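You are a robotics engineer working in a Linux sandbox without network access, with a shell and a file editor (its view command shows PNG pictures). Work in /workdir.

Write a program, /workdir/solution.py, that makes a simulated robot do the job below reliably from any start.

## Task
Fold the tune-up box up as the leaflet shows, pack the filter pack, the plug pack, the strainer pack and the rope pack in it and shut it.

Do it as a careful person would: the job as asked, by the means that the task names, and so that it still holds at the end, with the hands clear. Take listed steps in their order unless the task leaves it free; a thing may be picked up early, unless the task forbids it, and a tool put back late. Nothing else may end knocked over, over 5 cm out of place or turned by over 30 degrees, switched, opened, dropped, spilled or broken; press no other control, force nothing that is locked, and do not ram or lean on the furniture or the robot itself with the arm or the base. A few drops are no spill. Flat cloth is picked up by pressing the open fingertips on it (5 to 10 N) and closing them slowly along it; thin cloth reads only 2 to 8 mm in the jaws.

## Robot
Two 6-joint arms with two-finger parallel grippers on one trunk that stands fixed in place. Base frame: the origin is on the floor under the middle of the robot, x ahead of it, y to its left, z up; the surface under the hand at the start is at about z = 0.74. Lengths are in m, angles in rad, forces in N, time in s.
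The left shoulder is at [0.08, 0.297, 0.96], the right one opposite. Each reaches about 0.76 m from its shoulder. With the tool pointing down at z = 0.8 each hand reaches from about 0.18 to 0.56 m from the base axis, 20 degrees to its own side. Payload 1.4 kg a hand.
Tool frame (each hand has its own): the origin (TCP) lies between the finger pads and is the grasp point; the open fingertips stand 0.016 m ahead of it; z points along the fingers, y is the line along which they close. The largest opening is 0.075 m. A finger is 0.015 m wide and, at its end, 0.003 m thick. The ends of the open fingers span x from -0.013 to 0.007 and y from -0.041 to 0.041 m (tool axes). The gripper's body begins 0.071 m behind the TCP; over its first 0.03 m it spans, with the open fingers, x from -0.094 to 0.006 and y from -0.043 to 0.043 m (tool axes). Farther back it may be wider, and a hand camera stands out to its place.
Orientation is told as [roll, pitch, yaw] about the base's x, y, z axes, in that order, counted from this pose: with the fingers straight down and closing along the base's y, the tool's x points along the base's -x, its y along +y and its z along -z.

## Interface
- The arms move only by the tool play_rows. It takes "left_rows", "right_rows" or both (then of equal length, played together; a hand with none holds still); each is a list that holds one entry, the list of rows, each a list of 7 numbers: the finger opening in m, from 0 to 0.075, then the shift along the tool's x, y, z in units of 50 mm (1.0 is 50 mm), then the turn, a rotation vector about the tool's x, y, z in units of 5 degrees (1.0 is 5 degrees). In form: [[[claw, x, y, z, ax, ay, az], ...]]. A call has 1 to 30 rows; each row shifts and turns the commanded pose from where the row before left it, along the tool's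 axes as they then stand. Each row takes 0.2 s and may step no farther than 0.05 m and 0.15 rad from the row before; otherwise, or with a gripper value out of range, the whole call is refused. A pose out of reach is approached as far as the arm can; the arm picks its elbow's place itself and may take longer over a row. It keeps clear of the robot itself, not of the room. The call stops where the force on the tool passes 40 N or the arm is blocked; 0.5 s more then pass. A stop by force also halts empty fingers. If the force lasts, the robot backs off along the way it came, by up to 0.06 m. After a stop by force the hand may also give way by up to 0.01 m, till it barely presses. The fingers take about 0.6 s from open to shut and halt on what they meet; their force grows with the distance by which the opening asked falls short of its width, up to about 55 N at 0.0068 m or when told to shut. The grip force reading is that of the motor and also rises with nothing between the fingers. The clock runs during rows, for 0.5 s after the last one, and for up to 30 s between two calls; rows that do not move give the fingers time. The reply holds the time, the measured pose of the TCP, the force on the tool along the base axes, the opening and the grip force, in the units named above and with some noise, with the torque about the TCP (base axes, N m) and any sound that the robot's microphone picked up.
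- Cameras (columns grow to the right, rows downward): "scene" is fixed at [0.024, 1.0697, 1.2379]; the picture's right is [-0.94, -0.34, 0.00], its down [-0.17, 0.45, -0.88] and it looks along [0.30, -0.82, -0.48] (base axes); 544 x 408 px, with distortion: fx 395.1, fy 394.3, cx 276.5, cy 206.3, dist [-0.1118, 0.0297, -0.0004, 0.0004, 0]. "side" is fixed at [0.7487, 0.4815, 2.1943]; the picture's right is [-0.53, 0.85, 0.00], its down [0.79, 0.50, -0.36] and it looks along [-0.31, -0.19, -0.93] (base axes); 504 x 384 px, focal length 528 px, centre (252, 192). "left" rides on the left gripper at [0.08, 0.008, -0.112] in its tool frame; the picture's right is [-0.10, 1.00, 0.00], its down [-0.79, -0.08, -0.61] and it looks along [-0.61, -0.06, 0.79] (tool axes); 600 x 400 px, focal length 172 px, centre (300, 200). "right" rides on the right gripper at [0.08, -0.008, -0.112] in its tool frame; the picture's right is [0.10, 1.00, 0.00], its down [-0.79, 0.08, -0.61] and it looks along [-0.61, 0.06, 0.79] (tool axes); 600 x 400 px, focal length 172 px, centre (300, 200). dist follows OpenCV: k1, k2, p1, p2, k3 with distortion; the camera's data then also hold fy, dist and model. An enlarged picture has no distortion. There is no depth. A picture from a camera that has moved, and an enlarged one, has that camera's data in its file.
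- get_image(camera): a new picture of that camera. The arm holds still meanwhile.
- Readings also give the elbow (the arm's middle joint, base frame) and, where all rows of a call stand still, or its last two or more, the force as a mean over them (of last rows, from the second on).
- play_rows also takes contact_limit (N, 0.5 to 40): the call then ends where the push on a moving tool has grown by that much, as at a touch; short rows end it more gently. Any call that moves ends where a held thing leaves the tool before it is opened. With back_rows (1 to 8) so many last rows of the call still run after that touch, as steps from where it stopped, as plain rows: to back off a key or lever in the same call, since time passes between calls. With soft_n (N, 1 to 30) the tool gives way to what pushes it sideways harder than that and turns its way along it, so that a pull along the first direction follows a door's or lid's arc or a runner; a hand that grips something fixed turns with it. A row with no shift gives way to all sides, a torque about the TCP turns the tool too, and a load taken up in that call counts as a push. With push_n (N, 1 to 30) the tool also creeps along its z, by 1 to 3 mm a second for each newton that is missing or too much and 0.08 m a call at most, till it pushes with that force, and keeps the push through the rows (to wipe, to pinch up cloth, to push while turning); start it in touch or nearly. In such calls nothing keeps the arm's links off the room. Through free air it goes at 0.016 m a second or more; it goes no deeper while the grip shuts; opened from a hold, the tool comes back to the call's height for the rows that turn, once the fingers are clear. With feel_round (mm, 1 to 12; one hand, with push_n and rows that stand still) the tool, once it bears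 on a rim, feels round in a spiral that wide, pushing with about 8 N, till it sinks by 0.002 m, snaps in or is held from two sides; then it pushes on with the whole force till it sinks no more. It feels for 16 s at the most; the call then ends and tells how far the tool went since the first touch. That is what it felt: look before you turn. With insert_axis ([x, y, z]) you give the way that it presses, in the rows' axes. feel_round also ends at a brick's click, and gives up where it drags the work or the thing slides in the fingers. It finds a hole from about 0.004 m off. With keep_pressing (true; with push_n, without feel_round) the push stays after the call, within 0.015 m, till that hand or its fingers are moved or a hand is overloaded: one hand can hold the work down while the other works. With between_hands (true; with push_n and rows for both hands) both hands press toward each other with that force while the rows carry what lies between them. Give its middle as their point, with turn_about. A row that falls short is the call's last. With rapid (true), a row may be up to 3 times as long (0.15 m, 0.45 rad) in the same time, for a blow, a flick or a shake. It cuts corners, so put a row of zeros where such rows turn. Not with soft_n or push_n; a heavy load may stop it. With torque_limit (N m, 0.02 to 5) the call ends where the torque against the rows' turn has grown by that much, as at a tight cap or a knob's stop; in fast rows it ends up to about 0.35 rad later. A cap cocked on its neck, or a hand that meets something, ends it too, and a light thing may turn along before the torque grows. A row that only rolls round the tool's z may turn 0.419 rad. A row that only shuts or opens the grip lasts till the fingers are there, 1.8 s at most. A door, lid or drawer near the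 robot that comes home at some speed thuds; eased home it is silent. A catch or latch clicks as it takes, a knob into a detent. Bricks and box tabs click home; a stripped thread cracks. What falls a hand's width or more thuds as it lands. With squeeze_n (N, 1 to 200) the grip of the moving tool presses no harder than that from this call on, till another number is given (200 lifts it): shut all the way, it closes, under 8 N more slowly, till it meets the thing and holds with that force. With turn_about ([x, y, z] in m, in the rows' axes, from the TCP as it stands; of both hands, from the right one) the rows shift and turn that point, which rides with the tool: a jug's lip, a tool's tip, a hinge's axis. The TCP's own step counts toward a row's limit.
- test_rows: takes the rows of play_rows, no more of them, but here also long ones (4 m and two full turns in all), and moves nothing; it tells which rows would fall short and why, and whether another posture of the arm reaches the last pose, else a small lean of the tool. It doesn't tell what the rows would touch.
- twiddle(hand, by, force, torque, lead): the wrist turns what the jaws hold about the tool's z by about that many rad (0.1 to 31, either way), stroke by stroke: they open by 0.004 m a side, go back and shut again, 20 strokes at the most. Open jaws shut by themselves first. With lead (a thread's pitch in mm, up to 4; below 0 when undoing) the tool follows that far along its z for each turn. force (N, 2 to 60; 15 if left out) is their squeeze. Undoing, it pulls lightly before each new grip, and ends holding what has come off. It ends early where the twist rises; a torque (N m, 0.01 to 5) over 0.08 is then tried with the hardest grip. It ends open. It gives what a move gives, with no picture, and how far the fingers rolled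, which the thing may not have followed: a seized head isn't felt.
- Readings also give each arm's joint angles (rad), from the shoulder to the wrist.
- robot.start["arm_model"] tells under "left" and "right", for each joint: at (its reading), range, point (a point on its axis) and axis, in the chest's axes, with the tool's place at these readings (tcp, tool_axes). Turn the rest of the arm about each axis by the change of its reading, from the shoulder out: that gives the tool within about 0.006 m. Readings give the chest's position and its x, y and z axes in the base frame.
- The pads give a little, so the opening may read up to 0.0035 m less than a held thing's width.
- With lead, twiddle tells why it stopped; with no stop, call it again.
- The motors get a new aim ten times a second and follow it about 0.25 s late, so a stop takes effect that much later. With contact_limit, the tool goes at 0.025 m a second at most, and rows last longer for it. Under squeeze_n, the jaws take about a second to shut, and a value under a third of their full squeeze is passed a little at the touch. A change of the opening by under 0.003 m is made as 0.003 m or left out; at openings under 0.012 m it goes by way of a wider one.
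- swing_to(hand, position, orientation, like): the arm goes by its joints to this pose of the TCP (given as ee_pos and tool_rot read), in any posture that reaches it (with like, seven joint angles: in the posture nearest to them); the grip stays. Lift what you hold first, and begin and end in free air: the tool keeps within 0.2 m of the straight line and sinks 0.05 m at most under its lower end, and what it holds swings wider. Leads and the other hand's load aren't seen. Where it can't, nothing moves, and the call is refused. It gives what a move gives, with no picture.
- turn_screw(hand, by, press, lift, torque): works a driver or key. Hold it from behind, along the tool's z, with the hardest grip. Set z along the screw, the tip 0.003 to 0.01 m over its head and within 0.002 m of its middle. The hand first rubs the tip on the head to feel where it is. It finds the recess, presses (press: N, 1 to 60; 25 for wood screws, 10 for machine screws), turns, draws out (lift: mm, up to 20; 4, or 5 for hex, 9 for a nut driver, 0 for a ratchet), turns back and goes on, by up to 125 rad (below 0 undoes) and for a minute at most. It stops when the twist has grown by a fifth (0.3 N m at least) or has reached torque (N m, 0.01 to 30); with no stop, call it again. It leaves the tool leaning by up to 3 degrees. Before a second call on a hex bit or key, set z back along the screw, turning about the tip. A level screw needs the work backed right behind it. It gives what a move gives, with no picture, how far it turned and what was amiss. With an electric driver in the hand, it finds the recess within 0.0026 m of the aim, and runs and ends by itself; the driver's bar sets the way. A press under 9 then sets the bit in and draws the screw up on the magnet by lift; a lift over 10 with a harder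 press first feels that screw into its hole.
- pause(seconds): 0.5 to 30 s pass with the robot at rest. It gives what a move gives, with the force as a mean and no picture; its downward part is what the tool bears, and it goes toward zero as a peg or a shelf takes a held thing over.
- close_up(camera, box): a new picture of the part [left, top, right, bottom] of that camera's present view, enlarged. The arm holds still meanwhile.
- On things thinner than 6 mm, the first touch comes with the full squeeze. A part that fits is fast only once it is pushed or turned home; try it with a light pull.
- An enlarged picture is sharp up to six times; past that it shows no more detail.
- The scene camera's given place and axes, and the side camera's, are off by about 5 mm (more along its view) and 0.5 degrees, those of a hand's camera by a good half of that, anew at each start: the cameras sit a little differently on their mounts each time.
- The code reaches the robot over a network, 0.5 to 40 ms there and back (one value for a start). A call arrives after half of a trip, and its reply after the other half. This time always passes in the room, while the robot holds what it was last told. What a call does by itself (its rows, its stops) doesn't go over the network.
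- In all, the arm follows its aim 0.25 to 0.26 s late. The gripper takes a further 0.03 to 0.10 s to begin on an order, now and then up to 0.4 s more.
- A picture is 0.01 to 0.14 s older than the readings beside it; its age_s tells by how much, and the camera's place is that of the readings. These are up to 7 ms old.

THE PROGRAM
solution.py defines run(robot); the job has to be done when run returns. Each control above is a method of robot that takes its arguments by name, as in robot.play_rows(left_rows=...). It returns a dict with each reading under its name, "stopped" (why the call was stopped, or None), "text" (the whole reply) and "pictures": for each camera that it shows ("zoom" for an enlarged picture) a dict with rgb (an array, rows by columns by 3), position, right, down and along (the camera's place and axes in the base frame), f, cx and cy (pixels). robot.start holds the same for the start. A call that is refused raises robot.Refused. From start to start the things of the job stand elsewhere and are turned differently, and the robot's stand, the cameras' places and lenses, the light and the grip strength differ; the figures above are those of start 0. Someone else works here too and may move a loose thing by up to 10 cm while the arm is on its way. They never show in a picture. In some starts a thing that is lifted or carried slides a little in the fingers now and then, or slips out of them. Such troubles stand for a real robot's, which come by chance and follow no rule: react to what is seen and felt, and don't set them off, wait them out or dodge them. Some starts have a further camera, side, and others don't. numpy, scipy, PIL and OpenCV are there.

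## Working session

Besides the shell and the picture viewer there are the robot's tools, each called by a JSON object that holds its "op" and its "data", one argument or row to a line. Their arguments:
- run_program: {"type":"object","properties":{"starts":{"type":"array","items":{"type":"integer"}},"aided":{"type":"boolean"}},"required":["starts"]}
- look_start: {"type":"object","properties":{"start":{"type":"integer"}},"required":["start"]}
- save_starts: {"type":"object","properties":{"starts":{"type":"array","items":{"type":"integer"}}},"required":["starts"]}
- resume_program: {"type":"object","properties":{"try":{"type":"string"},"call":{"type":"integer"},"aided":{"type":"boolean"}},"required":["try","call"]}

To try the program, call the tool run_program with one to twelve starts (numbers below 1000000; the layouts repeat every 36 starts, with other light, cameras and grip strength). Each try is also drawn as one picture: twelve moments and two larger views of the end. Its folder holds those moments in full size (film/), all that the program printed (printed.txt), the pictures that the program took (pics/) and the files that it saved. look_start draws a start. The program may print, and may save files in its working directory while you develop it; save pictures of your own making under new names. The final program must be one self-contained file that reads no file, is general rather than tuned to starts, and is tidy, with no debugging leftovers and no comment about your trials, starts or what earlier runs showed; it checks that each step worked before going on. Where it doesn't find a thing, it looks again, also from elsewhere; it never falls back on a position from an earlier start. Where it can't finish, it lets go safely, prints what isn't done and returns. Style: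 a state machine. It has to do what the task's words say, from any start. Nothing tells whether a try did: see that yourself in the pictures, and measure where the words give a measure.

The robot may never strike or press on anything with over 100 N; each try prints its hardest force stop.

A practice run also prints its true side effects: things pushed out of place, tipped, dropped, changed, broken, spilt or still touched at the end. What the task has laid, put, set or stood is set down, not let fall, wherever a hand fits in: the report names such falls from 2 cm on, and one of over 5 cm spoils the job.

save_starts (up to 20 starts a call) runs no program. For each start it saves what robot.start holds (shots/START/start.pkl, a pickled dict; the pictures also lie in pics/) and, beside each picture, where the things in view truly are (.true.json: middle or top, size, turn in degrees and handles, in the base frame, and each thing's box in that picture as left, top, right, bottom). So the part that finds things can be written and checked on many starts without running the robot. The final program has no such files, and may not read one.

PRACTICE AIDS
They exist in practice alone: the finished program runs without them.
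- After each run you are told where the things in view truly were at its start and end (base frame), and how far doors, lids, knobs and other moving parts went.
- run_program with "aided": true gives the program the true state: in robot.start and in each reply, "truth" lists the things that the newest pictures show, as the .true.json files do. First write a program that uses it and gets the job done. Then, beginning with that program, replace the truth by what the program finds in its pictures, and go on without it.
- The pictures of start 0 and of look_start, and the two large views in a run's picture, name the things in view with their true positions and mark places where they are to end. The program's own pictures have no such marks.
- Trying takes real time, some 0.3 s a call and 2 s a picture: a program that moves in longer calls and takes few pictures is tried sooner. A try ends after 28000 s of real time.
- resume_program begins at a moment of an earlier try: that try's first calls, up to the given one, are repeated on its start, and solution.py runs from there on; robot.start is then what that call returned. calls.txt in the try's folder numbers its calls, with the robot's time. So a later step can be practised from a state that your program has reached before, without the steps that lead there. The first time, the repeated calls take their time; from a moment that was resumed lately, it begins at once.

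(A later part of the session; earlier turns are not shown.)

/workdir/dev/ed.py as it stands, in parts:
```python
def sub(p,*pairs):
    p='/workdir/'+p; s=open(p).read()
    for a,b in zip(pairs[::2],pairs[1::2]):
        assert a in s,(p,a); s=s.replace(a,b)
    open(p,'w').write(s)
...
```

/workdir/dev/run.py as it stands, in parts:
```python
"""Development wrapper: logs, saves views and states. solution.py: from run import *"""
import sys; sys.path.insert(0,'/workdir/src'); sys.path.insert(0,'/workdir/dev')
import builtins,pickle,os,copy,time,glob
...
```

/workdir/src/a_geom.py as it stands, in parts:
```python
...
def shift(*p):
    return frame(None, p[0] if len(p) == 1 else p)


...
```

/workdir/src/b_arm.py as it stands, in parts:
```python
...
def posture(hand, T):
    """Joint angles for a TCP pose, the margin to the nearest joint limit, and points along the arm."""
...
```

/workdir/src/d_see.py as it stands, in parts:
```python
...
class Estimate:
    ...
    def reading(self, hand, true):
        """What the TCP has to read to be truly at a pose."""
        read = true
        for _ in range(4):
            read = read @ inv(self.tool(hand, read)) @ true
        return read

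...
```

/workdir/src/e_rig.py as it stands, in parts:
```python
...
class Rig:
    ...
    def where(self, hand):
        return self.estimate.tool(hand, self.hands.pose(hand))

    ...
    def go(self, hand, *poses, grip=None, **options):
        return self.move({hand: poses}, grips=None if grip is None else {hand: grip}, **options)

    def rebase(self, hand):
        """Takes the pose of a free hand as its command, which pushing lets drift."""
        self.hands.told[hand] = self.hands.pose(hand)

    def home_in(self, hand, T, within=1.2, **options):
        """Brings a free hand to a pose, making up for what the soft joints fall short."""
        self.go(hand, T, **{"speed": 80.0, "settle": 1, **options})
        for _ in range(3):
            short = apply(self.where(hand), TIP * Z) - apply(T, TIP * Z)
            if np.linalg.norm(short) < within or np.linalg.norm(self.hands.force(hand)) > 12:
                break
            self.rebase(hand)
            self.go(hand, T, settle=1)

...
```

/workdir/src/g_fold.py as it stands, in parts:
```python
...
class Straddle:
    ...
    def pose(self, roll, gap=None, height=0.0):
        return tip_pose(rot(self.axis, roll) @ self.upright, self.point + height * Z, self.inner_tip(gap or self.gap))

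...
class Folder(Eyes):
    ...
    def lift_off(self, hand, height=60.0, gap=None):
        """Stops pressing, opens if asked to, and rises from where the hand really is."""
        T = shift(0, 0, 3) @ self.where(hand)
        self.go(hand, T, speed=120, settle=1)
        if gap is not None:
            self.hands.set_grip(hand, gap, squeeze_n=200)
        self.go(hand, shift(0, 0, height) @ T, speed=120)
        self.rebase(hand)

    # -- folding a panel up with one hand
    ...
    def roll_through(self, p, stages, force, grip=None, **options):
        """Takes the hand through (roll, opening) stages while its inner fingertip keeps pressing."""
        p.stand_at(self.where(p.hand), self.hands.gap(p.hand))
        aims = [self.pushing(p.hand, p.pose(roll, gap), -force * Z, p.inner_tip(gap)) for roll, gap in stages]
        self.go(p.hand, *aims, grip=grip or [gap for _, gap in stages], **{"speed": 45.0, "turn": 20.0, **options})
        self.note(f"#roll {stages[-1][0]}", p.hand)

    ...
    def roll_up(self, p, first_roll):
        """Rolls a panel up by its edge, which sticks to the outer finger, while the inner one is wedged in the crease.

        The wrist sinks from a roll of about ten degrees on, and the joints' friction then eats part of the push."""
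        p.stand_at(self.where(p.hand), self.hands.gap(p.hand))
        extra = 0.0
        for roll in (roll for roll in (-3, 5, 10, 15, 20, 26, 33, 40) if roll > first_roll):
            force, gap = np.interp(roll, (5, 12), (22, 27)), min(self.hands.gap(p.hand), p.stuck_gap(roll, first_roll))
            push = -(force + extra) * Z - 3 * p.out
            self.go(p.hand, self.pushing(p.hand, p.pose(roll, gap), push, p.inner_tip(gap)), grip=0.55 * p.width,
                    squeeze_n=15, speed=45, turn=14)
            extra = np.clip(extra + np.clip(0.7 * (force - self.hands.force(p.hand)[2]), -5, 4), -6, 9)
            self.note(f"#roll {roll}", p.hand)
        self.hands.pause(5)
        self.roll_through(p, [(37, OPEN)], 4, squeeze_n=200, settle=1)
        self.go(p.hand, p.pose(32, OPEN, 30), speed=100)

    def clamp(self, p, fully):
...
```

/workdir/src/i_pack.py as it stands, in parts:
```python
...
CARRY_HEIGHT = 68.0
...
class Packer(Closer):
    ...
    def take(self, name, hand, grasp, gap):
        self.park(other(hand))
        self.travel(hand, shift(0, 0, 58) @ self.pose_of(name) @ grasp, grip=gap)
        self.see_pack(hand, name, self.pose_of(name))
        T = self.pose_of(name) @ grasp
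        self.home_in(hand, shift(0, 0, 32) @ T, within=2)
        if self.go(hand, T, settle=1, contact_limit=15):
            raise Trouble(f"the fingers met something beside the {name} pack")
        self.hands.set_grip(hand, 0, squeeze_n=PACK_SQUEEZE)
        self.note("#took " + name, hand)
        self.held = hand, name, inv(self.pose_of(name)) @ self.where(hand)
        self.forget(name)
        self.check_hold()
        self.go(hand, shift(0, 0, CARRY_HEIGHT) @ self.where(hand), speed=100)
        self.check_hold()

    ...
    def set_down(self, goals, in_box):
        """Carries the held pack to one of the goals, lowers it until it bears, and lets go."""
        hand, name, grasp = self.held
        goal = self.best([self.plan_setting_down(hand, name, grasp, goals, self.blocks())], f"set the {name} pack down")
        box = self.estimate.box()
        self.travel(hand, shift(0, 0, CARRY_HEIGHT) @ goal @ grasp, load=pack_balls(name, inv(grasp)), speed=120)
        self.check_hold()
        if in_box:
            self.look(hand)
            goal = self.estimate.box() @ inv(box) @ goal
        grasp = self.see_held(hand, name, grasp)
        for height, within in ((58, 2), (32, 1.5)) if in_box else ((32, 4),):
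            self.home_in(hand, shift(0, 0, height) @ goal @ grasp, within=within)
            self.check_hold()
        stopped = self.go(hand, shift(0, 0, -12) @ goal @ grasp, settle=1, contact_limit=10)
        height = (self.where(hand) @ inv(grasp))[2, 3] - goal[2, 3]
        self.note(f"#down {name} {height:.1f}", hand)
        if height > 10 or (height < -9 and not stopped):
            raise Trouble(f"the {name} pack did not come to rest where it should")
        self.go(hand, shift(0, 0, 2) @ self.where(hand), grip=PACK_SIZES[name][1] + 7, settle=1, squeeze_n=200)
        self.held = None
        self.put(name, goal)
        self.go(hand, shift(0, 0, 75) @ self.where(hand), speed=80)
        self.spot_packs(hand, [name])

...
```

```bash
cd /workdir; cat src/j_job.py; ls runs/102_*/s*.pkl; cat dev/lg.sh
```

```text
from i_pack import *


# ---------------------------------------------------------------- the job

WORKPLACE = [(400, 50, 0)]
EARS = ("near back ear", "far back ear", "near front ear", "far front ear")
LID_FOLDS = (("far wing", 82, WORKPLACE), ("flap", 44, WORKPLACE), ("near wing", 82, [(360, 0, 0), (460, -25, 20)]))
PACKING_PLACE = (390, -25, 0)
MOST_TROUBLES = 25


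class Job(Packer):
    """The state machine. Each state checks its own result, does one thing toward it, and names the next state."""

    def __init__(self, robot):
        super().__init__(robot)
        self.state = "survey"
        self.tries = {}
        self.learnt = set()

    def attempt(self, what, most):
        self.tries[what] = self.tries.get(what, 0) + 1
        if self.tries[what] > most:
            raise GiveUp(f"can't {what}")

    def angle(self, crease):
        angles = self.estimate.angles()
        return angles[crease] + angles["inner"] * (crease == "ridge")

    def fold(self, crease, liked, hands=HANDS):
        self.attempt("fold the " + crease, 14)
        self.bend(self.settle(lambda: self.plan_straddle(crease, hands), liked))

    def learn_hands(self):
        for hand in HANDS:
            if hand not in self.learnt and self.learn_fingertips(hand):
                self.learnt.add(hand)

    def find_lost_packs(self):
        """Looks at the loose packs again, and searches for those whose places aren't known."""
        self.spot_packs("scene", [name for name in PACK_SIZES if name in self.things])
        lost = [name for name in PACK_SIZES if self.pose_of(name) is None and not (self.held and self.held[1] == name)]
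        for name in lost:
            self.attempt(f"find the {name} pack", 5)
        self.find_packs(lost)

    def survey(self):
        self.attempt("find the things", 3)
        self.find_box()
        self.find_leaflet()
        self.spot_packs("scene", PACK_SIZES, 30.0)
        for hand in HANDS:
            self.learn_arm(hand)
        self.learn_hands()
        self.find_table_edges()
        self.find_lost_packs()
        return "make_room"

    def make_room(self):
        """Moves the packs out of the way of the folding."""
        names = [name for name in PACK_SIZES if name in self.things and self.is_in_the_way(name, self.pose_of(name))]
        names.sort(key=lambda name: self.pose_of(name)[1, 3])
        if self.held:
            self.set_down(self.parking_places(self.held[1]), in_box=False)
        elif not self.take_any(names, self.parking_places) and not self.fetch_any(names):
            return "raise_sides"
        return "make_room"

    def take_any(self, names, goals_for):
        for name in names:
            with contextlib.suppress(NoRoom):
                way = self.plan_taking(name, goals_for(name))
                self.attempt(f"carry the {name} pack", 10)
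                self.take(name, *way)
                return True
        return False

    def fetch_any(self, names):
        for name in names:
            with contextlib.suppress(NoRoom):
                way = self.plan_fetching(name)
                self.attempt(f"fetch the {name} pack", 6)
                self.fetch(name, *way)
                return True
        return False

    def raise_sides(self):
        flat = [side for side in SIDES[::-1] if self.angle(side) < 76]
        if not flat:
            self.learn_hands()
            return "turn_ears"
        if any(self.angle(side) > 60 for side in SIDES):
            self.fold(flat[0], WORKPLACE if flat[0] == "far side" else [(400, 50, 20), (400, 50, -20)])
            return "raise_sides"
        for side in sorted(flat, key=self.angle, reverse=True):
            with contextlib.suppress(NoRoom):
                self.fold(side, WORKPLACE)
                return "raise_sides"
        self.attempt("draw the blank nearer", 4)
        self.pull_in()
        return "raise_sides"

    def turn_ears(self):
        ear = next((ear for ear in EARS if self.angle(ear) < 68), None)
        if ear is None:
            return "roll_front_wall"
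        self.attempt(f"turn the {ear} in", 4)
        if "back" in ear:
            self.turn_back_ear(ear, *self.settle(lambda: self.plan_back_ear(ear), WORKPLACE))
        else:
            self.turn_front_ear(ear, *self.settle(lambda: self.plan_front_ear(ear), WORKPLACE))
        return "turn_ears"

    def roll_front_wall(self):
        """The inner wall is first creased a little, so that a fingertip gets under it."""
        if self.angle("ridge") < 14 and self.angle("front") < FLAT:
            self.fold("ridge", WORKPLACE, ("left",))
            return "roll_front_wall"
        hold = self.settle(self.plan_front, WORKPLACE)
        self.attempt("lock the front wall", 5)
        return "raise_back_wall" if self.roll_front(hold) else "roll_front_wall"

    def raise_back_wall(self):
        if self.estimate.lying_on == "back":
            return "fold_lid_edges"
        way = self.settle(lambda: self.plan_rock((93, 43), (88, 41)), [(380, 25, 0)])
        self.attempt("raise the back wall", 6)
        self.rock(*way)
        return "raise_back_wall"

    def fold_lid_edges(self):
        """With the tray tipped up, the lid lies on the table, where its wings and flap can be folded."""
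        for crease, least, liked in LID_FOLDS:
            if self.angle(crease) < least:
                if self.estimate.lying_on != "back":
                    return "raise_back_wall"
                self.fold(crease, liked)
                return "fold_lid_edges"
        return "set_tray_down"

    def set_tray_down(self):
        if self.estimate.lying_on == "floor":
            self.settle(self.plan_packing, [PACKING_PLACE])
            return "pack"
        way = self.settle(lambda: self.plan_rock((0,)), [(380, 25, 0)])
        self.attempt("set the tray down", 4)
        self.rock(*way)
        return "set_tray_down"

    def pack(self):
        names = [name for name in PACK_SIZES if not self.is_seated(name)]
        if not names:
            return "shut_lid"
        if self.held:
            try:
                self.set_down(self.seats(self.held[1]), in_box=True)
            except NoRoom:
                self.set_down(self.parking_places(self.held[1]), in_box=False)
        elif not (self.take_any(names[:1], self.seats) or self.take_any(names[:1], self.parking_places)
                  or self.fetch_any(names[:1]) or self.take_any(names[1:], self.seats) or self.fetch_any(names[1:])):
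            raise NoRoom(f"no way to the {names[0]} pack")
        return "pack"

    def shut_lid(self):
        ways = self.settle(self.plan_shutting, [PACKING_PLACE])
        self.attempt("shut the lid", 4)
        self.shut(*ways)
        return "check_lid"

    def check_lid(self):
        for hand in HANDS[::-1]:
            self.park(hand)
        self.hands.pause(15)
        self.disturbed("back", "lid")
        self.refind_box([self.overview(130), *map(self.view, HANDS)])
        return "done" if self.angle("back") > 80 and self.angle("back") + self.angle("lid") > 172 else "shut_lid"

    def let_go(self):
        """Frees the hands, except from a pack that is still held, and takes them up and away."""
        if not self.holds_pack():
            self.held = None
        for hand in HANDS:
            if self.where(hand)[2, 3] < TABLE_Z + 130:
                with contextlib.suppress(Trouble):
                    self.lift_off(hand, 70, gap=None if self.carries(hand) else min(OPEN, self.hands.gap(hand) + 22))
        for hand in HANDS:
            if not self.carries(hand):
                self.park(hand)

    def recover(self):
        """Lets go, and finds the box and the packs anew."""
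        self.let_go()
        if self.state != "survey":
            self.disturbed()
            self.refind_box([self.overview(130), *map(self.view, HANDS)])
            self.find_lost_packs()

    def give_up(self, reason):
        with contextlib.suppress(Trouble):
            self.let_go()
            if self.held:
                self.set_down(self.parking_places(self.held[1]), in_box=False)
                self.let_go()
        print(f"Not done: stopped at '{self.state.replace('_', ' ')}' ({reason}).")

    def run(self):
        troubled = False
        while self.state != "done":
            try:
                if troubled:
                    self.attempt("get over the troubles", MOST_TROUBLES)
                    self.recover()
                    troubled = False
                self.state = self.step()
            except Trouble as trouble:
                print(f"{self.state}: {trouble}")
                troubled = True
            except GiveUp as reason:
                self.give_up(reason)
                return
        print("The box is folded, packed and shut.")

    def step(self):
        return getattr(self, self.state)()


def run(robot):
    Job(robot).run()
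runs/102_start0/s0000.pkl
runs/102_start0/s0046.pkl
runs/102_start0/s0052.pkl
runs/102_start0/s0059.pkl
runs/102_start0/s0066.pkl
runs/102_start0/s0073.pkl
runs/102_start0/s0081.pkl
runs/102_start0/s0097.pkl
runs/102_start0/s0109.pkl
runs/102_start0/s0116.pkl
runs/102_start0/s0123.pkl
runs/102_start0/s0152.pkl
runs/102_start0/s0181.pkl
runs/102_start0/s0202.pkl
runs/102_start0/s0224.pkl
runs/102_start0/s0239.pkl
runs/102_start0/s0268.pkl
runs/102_start0/s0297.pkl
runs/102_start0/s0320.pkl
runs/102_start0/s0337.pkl
runs/102_start0/s0354.pkl
runs/102_start0/s0369.pkl
runs/102_start21/s0000.pkl
runs/102_start21/s0074.pkl
runs/102_start21/s0080.pkl
runs/102_start21/s0088.pkl
runs/102_start21/s0094.pkl
runs/102_start21/s0101.pkl
runs/102_start21/s0133.pkl
runs/102_start21/s0163.pkl
runs/102_start21/s0197.pkl
runs/102_start21/s0218.pkl
runs/102_start21/s0239.pkl
runs/102_start21/s0254.pkl
runs/102_start21/s0293.pkl
runs/102_start21/s0315.pkl
runs/102_start21/s0337.pkl
runs/102_start21/s0353.pkl
runs/102_start3/s0000.pkl
runs/102_start3/s0061.pkl
runs/102_start3/s0076.pkl
runs/102_start3/s0083.pkl
runs/102_start3/s0090.pkl
runs/102_start3/s0098.pkl
runs/102_start3/s0105.pkl
runs/102_start3/s0115.pkl
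runs/102_start3/s0127.pkl
runs/102_start3/s0137.pkl
runs/102_start3/s0147.pkl
runs/102_start3/s0158.pkl
runs/102_start3/s0168.pkl
runs/102_start5/s0000.pkl
runs/102_start5/s0056.pkl
runs/102_start5/s0062.pkl
runs/102_start5/s0069.pkl
runs/102_start5/s0076.pkl
runs/102_start5/s0086.pkl
runs/102_start5/s0094.pkl
runs/102_start5/s0101.pkl
runs/102_start5/s0109.pkl
runs/102_start5/s0119.pkl
runs/102_start5/s0151.pkl
runs/102_start5/s0173.pkl
runs/102_start5/s0194.pkl
runs/102_start5/s0215.pkl
runs/102_start5/s0231.pkl
runs/102_start5/s0252.pkl
runs/102_start5/s0272.pkl
runs/102_start5/s0287.pkl
runs/102_start5/s0313.pkl
#!/bin/bash
# lg.sh run [from] [to]: condensed log
grep -v 'sight \|best \|  \. \| fit .* \(0\.[89]\|1\.0\)\| p[0-9]* \| v[0-9]* at [-0-9,]* *\( ERR[-0-9, ]*\)\?$' /workdir/runs/$1*/log.txt | awk -F'[][]' -v a=${2:-0} -v b=${3:-99999} '$2>=a && $2<=b' | sed 's/ ERR [-0-9,]*//' | cut -c1-${W:-150}
```

```bash
cd /workdir; dev/lg.sh 102_start0 60 100 | head -50; echo; dev/lg.sh 102_start0 235 300 | grep -n -B3 -A6 '!!' | head -70
```

```text
[65] 96s took strainer | r -39,-311,6 F=-3,-1,1 g=29.1/14N
[66] 97s == make_room
[68] 103s held strainer -4,-3,-6 0,-1,0 0.4 0.47
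[70] 107s    !! stopped in row 3 (right hand): the force changed by as much as was asked; the  | r -251,-704,7 F=-1,1,0 g=29.1/14N
[70] 107s down strainer -3.3 | r -251,-704,7 F=-1,1,0 g=29.1/14N
[73] 110s == make_room
[80] 126s took plug | r -214,-183,6 F=1,2,0 g=24.4/14N
[81] 127s == make_room
[84] 138s held plug -6,1,-11 0,-1,0 0.7 0.53
[86] 142s down plug -7.2 | r -136,-754,9 F=-1,-1,2 g=24.2/14N
[87] 142s RECOVER a pose is out of the arm's reach
[97] 151s == make_room

32-[282] 421s roll 26 {fS=48} | l 105,53,5 F=6,-1,24 g=47.1/12N
33-[283] 422s roll 33 {fS=56} | l 101,53,5 F=7,-1,24 g=46.8/10N
34-[284] 424s roll 40 {fS=62} | l 99,55,6 F=5,-1,28 g=46.5/16N
35:[286] 430s    !! stopped in row 1 (left hand): the force passed its limit at 48 N (the readings {fS=34} <moved 6,4,0> | l 105,57,16 F=-3,1,4 g=32.8/0N
36-[286] 430s RECOVER the arm was stopped: stopped in row 1 (left hand): the force on the tool passed its limit at 48 N (the readings are from after the 
37-[293] 437s    v74 at 409,338,22 fS=34/34
38-[297] 437s == raise_sides
```

```bash
cd /workdir; cat dev/ed.py; cat > /tmp/e1.py <<'EOF'
import sys; sys.path.insert(0,'/workdir/dev')
from ed import *
sub('src/g_fold.py','''        self.roll_through(p, [(37, OPEN)], 4, squeeze_n=200, settle=1)
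        self.go(p.hand, p.pose(32, OPEN, 30), speed=100)
''','''        self.roll_through(p, [(39, self.hands.gap(p.hand) + 8)], 0, squeeze_n=200, settle=1)
        self.go(p.hand, self.where(p.hand) @ shift(0, 0, -25), speed=100)
''')
sub('src/g_fold.py','''        self.go(hand, shift(0, 0, height) @ T, speed=120)
        self.rebase(hand)
''','''        self.rise(hand, height)
''')
sub('src/e_rig.py','''    def home_in(self''','''    def rise(self, hand, height):
        """Takes a hand straight up, as far as the arm allows."""
        poses = (shift(0, 0, h) @ self.where(hand) for h in np.linspace(height, 0, 12))
        self.go(hand, *itertools.islice((T for T in poses if posture(hand, self.estimate.reading(hand, T))[1] > 2), 1), speed=100)
        self.rebase(hand)

    def home_in(self''')
sub('src/i_pack.py','''        self.go(hand, shift(0, 0, 75) @ self.where(hand), speed=80)
''','''        self.rise(hand, 75)
''')
sub('src/i_pack.py','''        self.go(hand, shift(0, 0, CARRY_HEIGHT) @ self.where(hand), speed=100)
''','''        self.rise(hand, CARRY_HEIGHT)
''')
EOF
python3 /tmp/e1.py
cat > solution.py <<'EOF'
import sys; sys.path.insert(0,'/workdir/dev')
from run import *
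def run(robot): go(robot,resume=('102_start21',353),stop_at=lambda R:R.state=='raise_back_wall' or R.hands.robot.n>750)
EOF
```

```text
def sub(p,*pairs):
    p='/workdir/'+p; s=open(p).read()
    for a,b in zip(pairs[::2],pairs[1::2]):
        assert a in s,(p,a); s=s.replace(a,b)
    open(p,'w').write(s)
def cut(p,a,b,new):
    p='/workdir/'+p; s=open(p).read(); i=s.index(a); j=s.index(b,i) if b else len(s); open(p,'w').write(s[:i]+new+s[j:])
```

{"op": "resume_program", "data": {
  "try": "102_start21",
  "call": 353,
  "aided": true
}}

```text
start 21: the program ran to its end; ended at 1055 s after 309 calls; force stops 3, the hardest at 45 N; side effects: none; picture: runs/103_start21/film.png
truly, at the start (base frame, m): tune-up box middle [0.462, 0.039, 0.741], turned -1.0 degrees; filter pack middle [0.372, -0.276, 0.753], turned 173.0 degrees; tune-up box inside top [0.462, 0.041, 0.743], turned -1.0 degrees; plug pack middle [0.489, -0.223, 0.752], turned 16.0 degrees; strainer pack middle [0.621, -0.353, 0.754], turned 8.0 degrees; rope pack middle [0.631, -0.236, 0.752], turned -141.0 degrees; tune-up box left side middle [0.339, 0.042, 0.741], turned to 0.0 degrees (shut 90.0, open 0.0); tune-up box left front ear middle [0.337, -0.071, 0.741], turned to -0.0 degrees (shut 90.0, open 0.0); tune-up box left back ear middle [0.341, 0.154, 0.741], turned to 0.0 degrees (shut 90.0, open 0.0); tune-up box front wall middle [0.46, -0.074, 0.741], turned to -0.0 degrees (shut 90.0, open 0.0); tune-up box back wall middle [0.464, 0.153, 0.741], turned to -0.0 degrees (shut 90.0, open 0.0); tune-up box wall top middle [0.459, -0.104, 0.741], turned to -0.0 degrees (shut 90.0, open 0.0); tune-up box left lid wing middle [0.354, 0.266, 0.741], turned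 to 0.0 degrees (shut 90.0, open 0.0); tune-up box inner wall middle [0.459, -0.133, 0.741], turned to -0.0 degrees (shut 90.0, open 0.0); tune-up box lid middle [0.466, 0.261, 0.741], turned to 0.0 degrees (shut 90.0, open 0.0); tune-up box right side middle [0.585, 0.037, 0.741], turned to 0.0 degrees (shut 90.0, open 0.0)
truly, at the end (base frame, m): tune-up box middle [0.388, 0.093, 0.742], turned -6.0 degrees; filter pack middle [0.347, -0.476, 0.753], turned 90.0 degrees; tune-up box inside top [0.388, 0.095, 0.743], turned -6.0 degrees; plug pack middle [0.427, -0.476, 0.752], turned -89.0 degrees; strainer pack middle [0.621, -0.353, 0.754], turned 8.0 degrees; rope pack middle [0.631, -0.236, 0.752], turned -141.0 degrees; tune-up box wall top middle [0.38, 0.01, 0.795], turned to 81.3 degrees (shut 90.0, open 0.0); tune-up box left back ear middle [0.329, 0.186, 0.769], turned to 83.9 degrees (shut 90.0, open 0.0); tune-up box left front ear middle [0.312, 0.017, 0.769], turned to 89.6 degrees (shut 90.0, open 0.0); tune-up box inner wall middle [0.38, 0.014, 0.769], turned to 97.8 degrees (shut 90.0, open 0.0); tune-up box front wall middle [0.379, 0.006, 0.768], turned to 89.5 degrees (shut 90.0, open 0.0); tune-up box left side middle [0.292, 0.103, 0.768], turned to 88.9 degrees (shut 90.0, open 0.0); tune-up box back wall middle [0.4, 0.206, 0.742], turned to 0.0 degrees (shut 90.0, open 0.0); tune-up box right back ear middle [0.464, 0.172, 0.769], turned to 82.9 degrees (shut 90.0, open 0.0); tune-up box right front ear middle [0.447, 0.003, 0.769], turned to 89.6 degrees (shut 90.0, open 0.0); tune-up box right side middle [0.485, 0.083, 0.768], turned to 88.9 degrees (shut 90.0, open 0.0)
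truly, parts that move: tune-up box left side turns from 90 (shut) to 0 (open) degrees: 0 at the start, 0 to 134.1 on the way, 88.9 at the end; tune-up box left front ear turns from 90 (shut) to 0 (open) degrees: -0 at the start, -0.5 to 159.6 on the way, 89.6 at the end; tune-up box left back ear turns from 90 (shut) to 0 (open) degrees: 0 at the start, -0.6 to 142.7 on the way, 83.9 at the end; tune-up box front wall turns from 90 (shut) to 0 (open) degrees: -0 at the start, -0.9 to 121.3 on the way, 89.5 at the end; tune-up box back wall turns from 90 (shut) to 0 (open) degrees: -0 at the start, -0.2 to 0.1 on the way, 0 at the end; tune-up box wall top turns from 90 (shut) to 0 (open) degrees: -0 at the start, -0 to 81.3 on the way, 81.3 at the end; tune-up box left lid wing turns from 90 (shut) to 0 (open) degrees: 0 at the start, 0 to 0 on the way, 0 at the end; tune-up box inner wall turns from 90 (shut) to 0 (open) degrees: -0 at the start, -0.1 to 122 on the way, 97.8 at the end
roll_front_wall: the arm was stopped: stopped in row 3 (right hand): the force on the tool passed its limit at 44 N (the readings are from after the stop); the commanded pose is now the measured one
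roll_front_wall: the arm was stopped: out of reach
roll_front_wall: the arm was stopped: stopped in row 2 (right hand): the force on the tool passed its limit at 45 N (the readings are from after the stop); the commanded pose is now the measured one
roll_front_wall: the arm was stopped: stopped in row 4 (right hand): the force on the tool passed its limit at 42 N (the readings are from after the stop); the commanded pose is now the measured one
END raise_back_wall 662
```

```bash
cd /workdir; dev/lg.sh 103 | head -150
```

```text
[353] 558s == raise_sides {nS=79 fS=81} <moved 0,0,0>
[353] 558s == turn_ears
[358] 569s gripped {nS=89} <moved -3,-1,0> | l -101,0,29 F=-1,2,-1 g=2.4/27N
[359] 571s dragged <moved 16,-3,0> | l -84,-3,28 F=-2,1,0 g=2.4/26N
[363] 573s    v85 at 395,49,0 nS=79/79 fS=79/81
[371] 590s touched 0 {nS=82} <moved 3,0,1> | r -97,-54,5 F=-2,-3,11 g=4.2/0N
[372] 591s pressed | r -99,-56,4 F=1,4,11 g=4.6/1N
[372] 591s fork | r -99,-56,4 F=1,4,11 g=4.6/1N
[375] 601s peak {nBE=143} | l -66,49,27 F=2,1,-1 g=0.0/37N
[382] 616s    v89 at 395,46,0 nS=79/79 nBE=87/84
[382] 616s == turn_ears
[390] 633s touched 0 | r 95,-40,5 F=-4,-2,5 g=4.6/1N
[391] 634s pressed | r 91,-40,2 F=3,2,17 g=4.6/1N
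[391] 634s fork | r 91,-40,2 F=3,2,17 g=4.6/1N
[394] 644s peak {fBE=141} | l 67,50,27 F=-3,1,1 g=0.0/36N
[401] 658s    v93 at 393,46,-1 fS=81/81 fBE=83/83
[401] 658s == turn_ears
[408] 675s touched 3 | l -1,50,4 F=-1,0,7 g=0.0/36N
[409] 676s pressed | l -1,50,3 F=-1,1,16 g=0.0/36N
[409] 676s hold | l -1,50,3 F=-1,1,16 g=0.0/36N
[412] 688s peak {nS=75 nFE=138} | r -67,-52,25 F=2,0,-1 g=0.0/40N
[418] 701s    v97 at 392,46,-1 nS=75/75 nFE=82/82
[418] 701s == turn_ears
[425] 719s touched 3 | l -1,52,5 F=-1,0,8 g=0.0/36N
[426] 720s pressed | l -3,54,4 F=-1,-1,13 g=0.0/36N
[426] 720s hold | l -3,54,4 F=-1,-1,13 g=0.0/36N
[429] 729s peak {fS=91 fFE=149} | r 57,-63,28 F=-3,-3,2 g=0.0/40N
[435] 742s    v101 at 392,46,-1 fS=81/81 fFE=87/88
[435] 742s == turn_ears
[435] 742s == roll_front_wall
[443] 758s touched -3 | l -6,-167,6 F=-2,3,6 g=70.0/0N
[444] 760s pressed | l -10,-163,0 F=-2,1,23 g=70.3/0N
[445] 761s level 0.4 lever 31
[446] 762s level 0.8 lever 32
[447] 763s level 1.2 lever 33
[448] 764s level 1.6 lever 33
[449] 764s level 2.0 lever 31
[450] 765s level 2.4 lever 31
[451] 766s level 2.8 lever 20
[452] 767s level 3.2 lever 8
[453] 768s level 3.6 lever -8
[455] 775s shut | l -9,-160,-1 F=-1,-1,22 g=65.1/8N
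[456] 776s roll 5 {R=4 I=4} | l -9,-159,2 F=0,-5,24 g=64.4/11N
[457] 777s roll 10 {R=8 I=8} | l -10,-157,5 F=0,-5,25 g=64.0/10N
[458] 779s roll 15 {R=11 I=11} | l -11,-155,6 F=-1,-3,26 g=63.3/12N
[459] 780s roll 20 {R=14 I=14} | l -11,-154,7 F=1,-4,25 g=62.6/10N
[460] 781s roll 26 {R=16 I=18} | l -12,-154,10 F=1,-4,24 g=58.8/9N
[461] 782s roll 33 {I=23} | l -12,-154,13 F=2,-8,21 g=52.8/6N
[462] 783s roll 40 {R=14 I=33} <moved 0,4,0> | l -15,-147,10 F=3,-10,23 g=52.2/12N
[464] 792s roll 39 {R=1 I=16} | l -10,-160,27 F=-3,4,10 g=60.2/0N
[468] 796s    v104 at 391,52,-1 R=8/2 I=8/16
[468] 796s == roll_front_wall
[470] 804s    v105 at 391,54,-1 I=8/16
[472] 808s gripped {nS=90} <moved -6,-1,0> | l -103,0,29 F=1,-2,3 g=2.4/26N
[473] 810s dragged <moved 10,-26,2> | l -93,-30,30 F=0,2,1 g=2.4/27N
[477] 813s    v107 at 395,25,0 I=9/16 nS=80/80 fS=80/81
[479] 821s    v108 at 396,26,1 I=9/16
[482] 824s touched 0 | l -35,34,6 F=-1,0,7 g=0.0/36N
[483] 826s pressed | l -39,36,4 F=2,-3,13 g=0.0/36N
[483] 826s hold | l -39,36,4 F=2,-3,13 g=0.0/36N
[485] 828s    v109 at 394,26,0 I=9/16
[497] 844s    !! stopped in row 3 (right hand): the force passed its limit at 44 N (the reading {F=92 R=18 I=78 nFE=99 fFE=100} | r -44,-68,55 F=3,-1,
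[497] 844s RECOVER the arm was stopped: stopped in row 3 (right hand): the force on the tool passed its limit at 44 N (the readings are from after the
[508] 859s    v112 at 390,60,-3 F=56/92 R=22/8 I=25/43 nFE=80/99 fFE=88/100
[512] 859s == roll_front_wall
[514] 866s    v117 at 390,61,-3 R=22/8 I=25/43
[517] 869s touched 0 | l -36,34,6 F=0,1,8 g=0.0/40N
[518] 871s pressed | l -38,35,4 F=0,1,16 g=0.0/40N
[518] 871s hold | l -38,35,4 F=0,1,16 g=0.0/40N
[520] 873s fit r 24 0.69 d=1,42,0
[520] 873s    v118 at 390,103,-3 R=22/8 I=25/43
[533] 890s    !! out of reach {F=121 R=18 I=79 nS=46 nFE=159 fS=46 fFE=159} | r -42,-92,37 F=3,1,12 g=32.2/7N
[533] 890s RECOVER the arm was stopped: out of reach
[534] 892s    !! stopped in row 2 (right hand): the held he tool; the commanded pose is now the | l -35,-9,6 F=-1,2,5 g=0.0/40N
[536] 894s    !! out of reach {F=119 nS=48 fS=48} | l -41,-11,10 F=-1,1,4 g=21.3/0N
[544] 905s    v121 at 389,60,-3 F=70/119 R=25/8 I=25/45 nFE=80/160 fS=69/48 fFE=88/160
[548] 905s == roll_front_wall
[550] 914s    v126 at 389,61,-3 R=25/8 I=26/45 nFE=80/94 fFE=94/160
[554] 918s touched 3 | l -36,55,5 F=-1,3,9 g=0.0/40N
[555] 920s pressed | l -36,57,3 F=1,1,16 g=0.0/40N
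[555] 920s hold | l -36,57,3 F=1,1,16 g=0.0/40N
[557] 922s    v127 at 389,64,-3 R=25/8 I=26/45 nFE=79/94 fFE=94/160
[570] 939s    !! stopped in row 2 (right hand): the force passed its limit at 45 N (the reading {F=98 R=16 I=58 nS=72 nFE=123 fS=72 fFE=127} <moved -3
[570] 939s RECOVER the arm was stopped: stopped in row 2 (right hand): the force on the tool passed its limit at 45 N (the readings are from after the
[581] 955s    v130 at 385,78,-5 F=68/98 R=26/9 I=26/45 nFE=79/123 fFE=94/127
[584] 955s == roll_front_wall
[586] 961s    v134 at 385,78,-5 R=26/9 I=27/45 nFE=79/94
[589] 964s touched 0 | l -38,35,5 F=-2,2,11 g=0.0/40N
[590] 966s pressed | l -40,36,3 F=2,3,21 g=0.0/40N
[590] 966s hold | l -40,36,3 F=2,3,21 g=0.0/40N
[592] 968s    v135 at 385,85,-5 R=27/9 I=27/45 nFE=79/94
[603] 983s    !! stopped in row 4 (right hand): the force passed its limit at 42 N (the reading {F=95 R=15 I=63 nS=76 nFE=109 fS=76 fFE=109} | r -42,-
[603] 983s RECOVER the arm was stopped: stopped in row 4 (right hand): the force on the tool passed its limit at 42 N (the readings are from after the
[614] 997s    v138 at 381,92,-6 F=68/95 R=26/9 I=27/63 nFE=79/94 fFE=94/109
[617] 997s == roll_front_wall
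[619] 1003s    v142 at 381,92,-6 R=26/9 I=27/45 nFE=79/94
[622] 1007s touched 0 | l -34,36,6 F=-2,2,8 g=0.0/40N
[623] 1008s pressed | l -35,39,5 F=2,-1,16 g=0.0/40N
[623] 1008s hold | l -35,39,5 F=2,-1,16 g=0.0/40N
[625] 1011s    v143 at 380,93,-6 R=26/9 I=27/45 nFE=78/94
[640] 1031s shut {F=89 R=19 I=111 nS=83 nFE=90 fS=83 fFE=90} | r -43,-78,35 F=4,1,27 g=28.7/20N
[643] 1036s down 0 {R=49 I=122 nS=87 fS=87} | r -52,-80,25 F=4,-3,11 g=13.6/5N
[644] 1037s down 4 | r -52,-80,24 F=2,-3,16 g=13.6/4N
[645] 1038s work {R=50} | r -52,-82,24 F=2,1,19 g=13.6/4N
[646] 1039s work {R=57} | r -52,-84,23 F=4,2,19 g=8.8/26N
[647] 1040s work {R=59 I=115} | r -52,-82,23 F=3,2,18 g=12.9/1N
[648] 1041s work {R=62 I=112} | r -53,-84,21 F=2,4,21 g=12.9/1N
[649] 1042s work {R=67} | r -52,-86,20 F=4,3,20 g=8.8/28N
[650] 1043s work {R=69 I=109} | r -53,-86,20 F=0,1,22 g=12.9/0N
[651] 1044s work | r -53,-87,18 F=3,2,26 g=12.9/0N
[652] 1045s work | r -52,-87,18 F=6,5,25 g=8.8/33N
[653] 1046s work {R=81 I=98} | r -53,-87,18 F=-1,0,25 g=12.9/0N heard=click, click
[662] 1054s    v145 at 380,92,-7 F=88/90
[662] 1054s END raise_back_wall
```

```bash
cd /workdir; ls runs/103_start21 runs/103_start21/film; grep -n "^\[\(48[5-9]\|49[0-9]\)\]" runs/103_start21/log.txt | cut -c1-220; sed -n 1,400p runs/103_start21/calls.txt | grep -n "^ *49[0-9]" | cut -c1-260
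```

```text
runs/103_start21:
calls.txt
film
film.png
log.txt
p113.pkl
p114.pkl
p115.pkl
p116.pkl
p122.pkl
p123.pkl
p124.pkl
p125.pkl
p131.pkl
p132.pkl
p133.pkl
p139.pkl
p140.pkl
p141.pkl
pics
printed.txt
s0353.pkl
s0382.pkl
s0401.pkl
s0418.pkl
s0435.pkl
s0468.pkl
s0512.pkl
s0548.pkl
s0584.pkl
s0617.pkl
solution.py
v083.pkl
v085.pkl
v086.pkl
v087.pkl
v089.pkl
v090.pkl
v091.pkl
v093.pkl
v094.pkl
v095.pkl
v097.pkl
v098.pkl
v099.pkl
v101.pkl
v102.pkl
v104.pkl
v105.pkl
v107.pkl
v108.pkl
v109.pkl
v112.pkl
v117.pkl
v118.pkl
v121.pkl
v126.pkl
v127.pkl
v130.pkl
v134.pkl
v135.pkl
v138.pkl
v142.pkl
v143.pkl
v145.pkl

runs/103_start21/film:
00_0s.png
01_46s.png
02_94s.png
03_140s.png
04_203s.png
05_281s.png
06_391s.png
07_554s.png
08_763s.png
09_861s.png
10_956s.png
11_1055s.png
106:[485] 828s fit r 24 0.97 d=-2,0,0
107:[485] 828s    v109 at 394,26,0 I=9/16 ERR -9,-1,-1
108:[497] 844s    !! stopped in row 3 (right hand): the force passed its limit at 44 N (the reading {F=92 R=18 I=78 nFE=99 fFE=100} | r -44,-68,55 F=3,-1,17 g=32.5/1N
109:[497] 844s RECOVER the arm was stopped: stopped in row 3 (right hand): the force on the tool passed its limit at 44 N (the readings are from after the stop); the commanded pose is now the measured one
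```

```bash
cd /workdir; sed -n 1,3p runs/103_start21/calls.txt | cut -c1-250; grep -E "^ *(48[4-9]|49[0-9])\b" runs/103_start21/calls.txt | cut -c1-230; grep -l "click" runs/*/log.txt runs/*/printed.txt | tail -20
```

```text
1 0.1 s get_image
2 1.9 s get_image
3 2.1 s get_image
484 828.3 s play_rows
485 828.3 s get_image
486 830.1 s play_rows
487 831.4 s play_rows
488 832.5 s play_rows
489 833.9 s play_rows
490 835.2 s play_rows
491 836.5 s play_rows
492 837.8 s play_rows
493 839.1 s play_rows
494 840.2 s play_rows
495 841.5 s play_rows
496 842.9 s play_rows
497 843.9 s play_rows
498 845.0 s play_rows
499 846.1 s play_rows
runs/103_start21/log.txt
runs/060_start21/printed.txt
runs/062_start21/printed.txt
runs/090_start21/printed.txt
```

View /workdir/runs/103_start21/film.png

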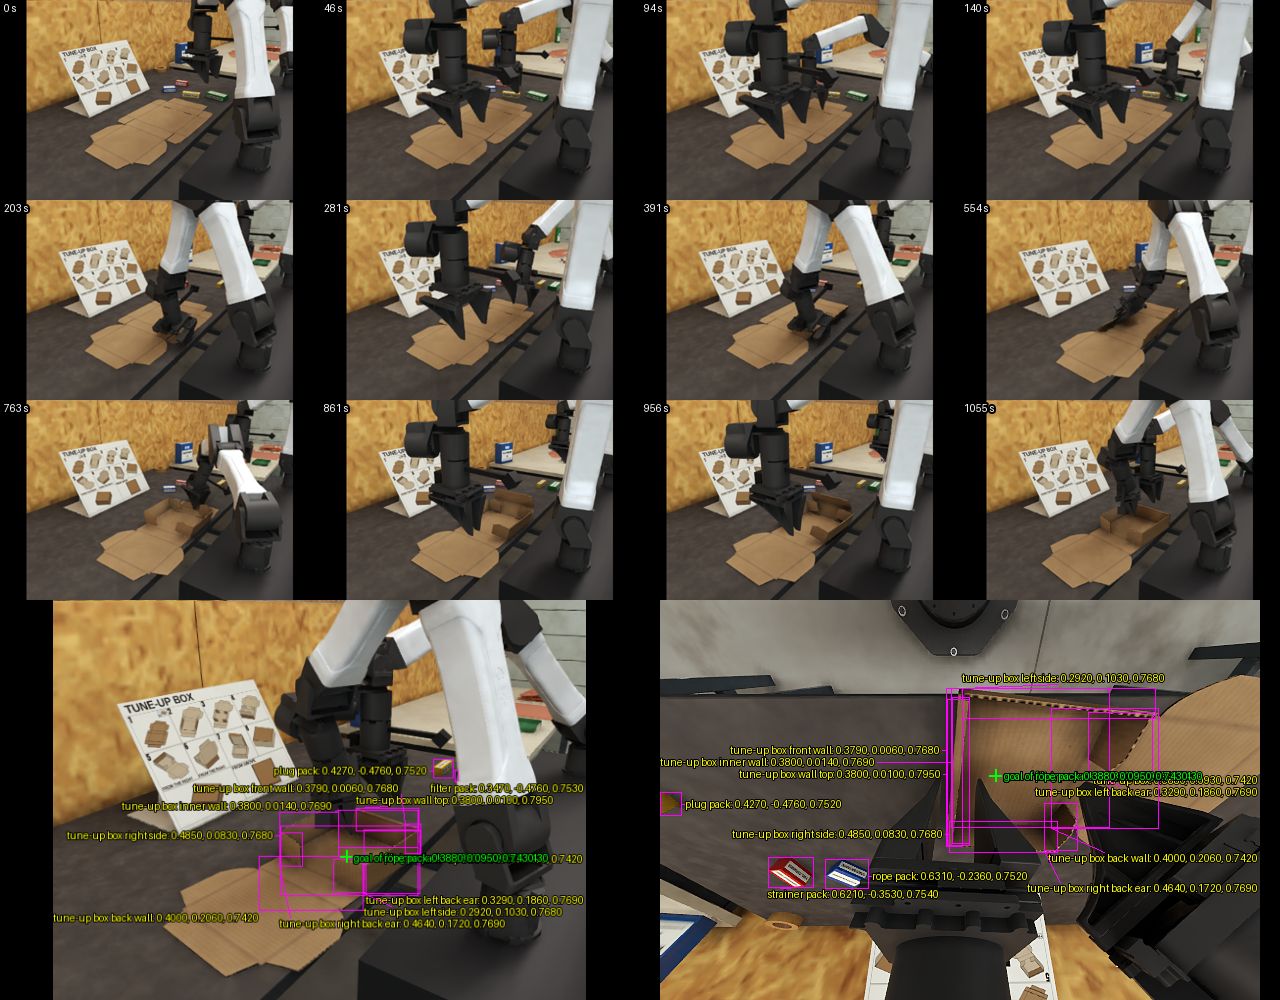

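```bash
cd /workdir; for r in 062 090; do echo == $r; cut -c1-170 runs/${r}_start21/printed.txt | head -60; done
```

```text
== 062
best roll the front wall over: 1.2
1976s hold R=14 nS=81 nFE=80 nBE=86 fS=78 fFE=88 fBE=81 box=400,65,-1 | l -39,37,2 F=-1,-0,19 g=0.0/36N
  look r 0.88 d= [1.3 3.3 3. ] err [-1.1 -3.7  0.5]
1987s sweep (0, 73) F:72.0 R:33.3 I:31.0 nS:78.6 nFE:84.9  box=400,65,-1 | r -41,-105,60 F=-1,-2,2 g=45.1/0N
1988s sweep (22, 76) F:85.9 R:31.2 I:29.7 nS:78.4 nFE:88.6  box=400,65,-1 | r -42,-83,63 F=-3,-4,2 g=45.1/0N
1990s sweep (36, 69) F:91.6 R:29.8 I:41.1 nS:78.5 nFE:96.3  box=400,65,-1 | r -42,-71,59 F=-2,-6,6 g=45.1/0N
1991s sweep (42, 54) F:91.3 R:25.4 I:65.1 nS:79.2 nFE:94.8  box=400,65,-1 | r -45,-64,53 F=2,-4,8 g=45.1/0N
1992s sweep (39, 40) F:91.0 R:21.5 I:79.7 nS:80.0 nFE:93.3  box=400,65,-1 | r -46,-67,49 F=1,-7,17 g=42.0/0N
1994s sweep (31, 29) F:90.7 R:17.6 I:92.8 nS:80.8 nFE:91.9  box=400,65,-1 | r -48,-68,45 F=1,-5,22 g=35.0/13N
1995s sweep (20, 21) F:90.5 R:19.4 I:101.1 nS:82.0 nFE:91.5  box=400,65,-1 | r -48,-70,38 F=1,-4,28 g=32.5/19N
1997s sweep (10, 18) F:89.0 R:25.6 I:105.4 nS:83.2 nFE:89.4  box=400,65,-1 | r -48,-72,34 F=0,-3,26 g=29.7/16N
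1998s shut F:89.1 R:29.4 I:108.5 nS:84.1 nFE:89.5  box=400,65,-1 | r -47,-73,33 F=2,-1,23 g=26.6/20N
2002s pitched F:90.5 R:47.8 I:121.2 nS:87.4 nFE:90.0  box=402,68,0 | r -52,-80,25 F=2,-3,5 g=14.0/6N
2003s down 0 F:90.4 R:48.9 I:121.7 nS:87.5 nFE:89.9  box=402,68,0 | r -53,-81,22 F=3,-1,7 g=13.6/5N
2004s down 4 F:90.5 R:49.6 I:121.3 nS:87.6 nFE:90.0  box=402,68,0 | r -54,-81,20 F=-4,-7,12 g=13.6/4N
2005s down 8 F:90.5 R:50.1 I:120.9 nS:87.6 nFE:90.0  box=402,68,0 | r -54,-81,19 F=-4,-7,16 g=13.6/4N
2006s press F:90.3 R:50.8 I:120.4 nS:87.6 nFE:89.8  box=402,68,0 | r -55,-82,17 F=4,0,20 g=13.6/5N
2007s shut F:90.5 R:57.1 I:122.1 nS:87.7 nFE:90.0  box=402,68,0 | r -55,-84,17 F=6,2,19 g=8.8/30N
2008s open F:90.4 R:60.0 I:114.2 nS:87.9 nFE:90.1  box=402,68,0 | r -56,-83,17 F=2,-1,19 g=12.6/2N
2009s press F:90.1 R:66.8 I:107.6 nS:88.2 nFE:89.7  box=402,68,0 | r -56,-83,14 F=1,1,23 g=12.9/2N
2010s shut F:89.9 R:70.3 I:109.8 nS:88.4 nFE:89.6  box=402,68,0 | r -57,-85,14 F=7,3,23 g=8.8/34N
2011s open F:89.7 R:81.2 I:98.0 nS:88.8 nFE:89.6  box=402,68,0 | r -56,-86,13 F=4,1,22 g=12.9/0N heard=click, click
   >> heard: click, click
TROUBLE a pose is out of the arm's reach
== 090
651s dragged R=12 I=7 nS=89 nFE=77 nBE=83 fS=81 fFE=83 fBE=84 box=396,57,-8 | l -99,-5,30 F=-2,1,2 g=2.4/26N
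654s after nS=80 box=396,57,-8
671s s F:-0.0 R:12.2 I:7.5 nS:80.3 nFE:77.3  box=396,57,-8 | r -39,-193,4 F=-2,-2,3 g=0.0/40N
672s s F:1.5 R:17.6 I:11.5 nS:80.3 nFE:77.3  box=396,57,-8 | r -39,-188,17 F=1,-4,-1 g=0.0/40N
674s s F:6.8 R:24.2 I:16.0 nS:80.3 nFE:77.3  box=396,57,-8 | r -39,-177,36 F=2,-4,0 g=0.0/39N
675s s F:16.5 R:29.5 I:19.5 nS:80.3 nFE:77.3  box=396,57,-8 | r -39,-164,54 F=0,-1,-2 g=9.8/0N
676s s F:33.8 R:39.1 I:21.4 nS:80.3 nFE:77.3  box=396,57,-8 | r -40,-143,69 F=1,-3,0 g=29.7/0N
678s s F:63.7 R:32.0 I:17.1 nS:77.3 nFE:82.0  box=396,57,-8 | r -41,-116,74 F=-2,-3,1 g=47.6/0N
679s s F:82.3 R:32.1 I:16.8 nS:76.4 nFE:87.4  box=396,57,-8 | r -41,-89,72 F=-2,-2,3 g=51.4/1N
680s s F:92.0 R:39.2 I:20.9 nS:77.8 nFE:101.3  box=396,57,-8 | r -42,-74,63 F=-1,-3,6 g=51.8/1N
681s s F:92.3 R:39.1 I:45.0 nS:80.2 nFE:103.3  box=396,57,-8 | r -44,-73,53 F=-1,-3,10 g=51.8/1N
683s s F:91.9 R:31.4 I:64.7 nS:81.3 nFE:101.5  box=396,57,-8 | r -48,-76,48 F=3,-4,25 g=44.1/0N
684s s F:91.5 R:23.3 I:79.8 nS:81.9 nFE:98.9  box=396,57,-8 | r -51,-76,42 F=1,-3,30 g=32.5/2N
685s s F:88.9 R:33.0 I:105.6 nS:84.4 nFE:89.4  box=396,57,-8 | r -47,-78,32 F=-1,0,22 g=26.6/14N
686s shut R=35 I=110 box=396,57,-8 | r -47,-79,31 F=-1,-1,19 g=23.4/21N
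   !! stopped in row 9 (right hand): the held thing left the tool; the commanded pose is now the []
691s down 0 R=49 I=121 nS=88 fS=88 box=396,57,-9 | r -58,-86,24 F=1,-4,9 g=13.6/5N
692s down 4  box=396,57,-9 | r -58,-86,23 F=2,-3,12 g=13.6/5N
693s down 8  box=396,57,-9 | r -58,-86,22 F=0,-3,17 g=13.6/5N
694s work R=50 box=396,57,-9 | r -60,-88,19 F=5,2,20 g=13.6/5N
695s work F=90 R=57 box=397,57,-9 | r -61,-90,19 F=4,2,20 g=8.8/26N
696s work R=60 I=112 box=396,57,-9 | r -61,-88,18 F=2,1,21 g=13.3/2N
697s work R=69 I=104 box=396,57,-9 | r -61,-89,14 F=3,3,25 g=13.6/3N
698s work I=109 box=396,57,-9 | r -60,-90,14 F=5,4,26 g=9.8/28N
699s work R=81 I=99 box=396,57,-9 | r -61,-91,13 F=3,1,24 g=13.3/0N heard=click, click
707s after  box=396,57,-9
MARK front 708.5
727s dragged  box=385,28,0 | l -103,-48,31 F=-1,2,0 g=2.4/26N
729s after  box=385,28,0
743s tilt 93 B=90 L=2 nS=91 nBE=90 box=385,119,1 z830 tilt92 | l -98,119,87 F=-2,-1,3 g=2.1/52N
759s tilt 43 B=42 nBE=87 box=379,55,1 z801 tilt42 | l -101,43,81 F=-2,1,-1 g=2.1/52N
760s opened B=39 box=379,52,1 z796 tilt39 | l -100,43,82 F=1,0,0 g=30.1/0N
761s after  box=379,52,1 z796 tilt39
MARK up 762.2
794s after L=-0 fW=17 box=379,51,1 z795 tilt38
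814s after B=37 fW=31 box=370,46,3 z793 tilt37
834s after fW=48 box=349,46,2 z792 tilt36
860s after fW=90 box=349,46,2 z792 tilt36
895s after T=15 box=349,44,2 z792 tilt35
915s after B=35 T=18 box=349,37,2 z791 tilt35
934s after T=21 box=350,23,3 z790 tilt34
954s after T=34 box=351,6,3 z789 tilt34
974s after T=65 box=351,6,3 z789 tilt33
MARK flap 975.6
988s dragged  box=452,-11,20 z790 tilt34 | l -6,10,49 F=-2,1,0 g=2.4/26N
991s after  box=452,-11,20 z790 tilt34
  look l 0.72 d= [-0.6 -0.1 -0.4] err [  6.9 -13.1   0.6]
1012s after nW=32 box=458,-13,18 z789 tilt33
1034s after nW=61 box=458,-13,18 z789 tilt33
1059s after nW=94 box=458,-13,18 z789 tilt33
MARK wings 1060.3
```

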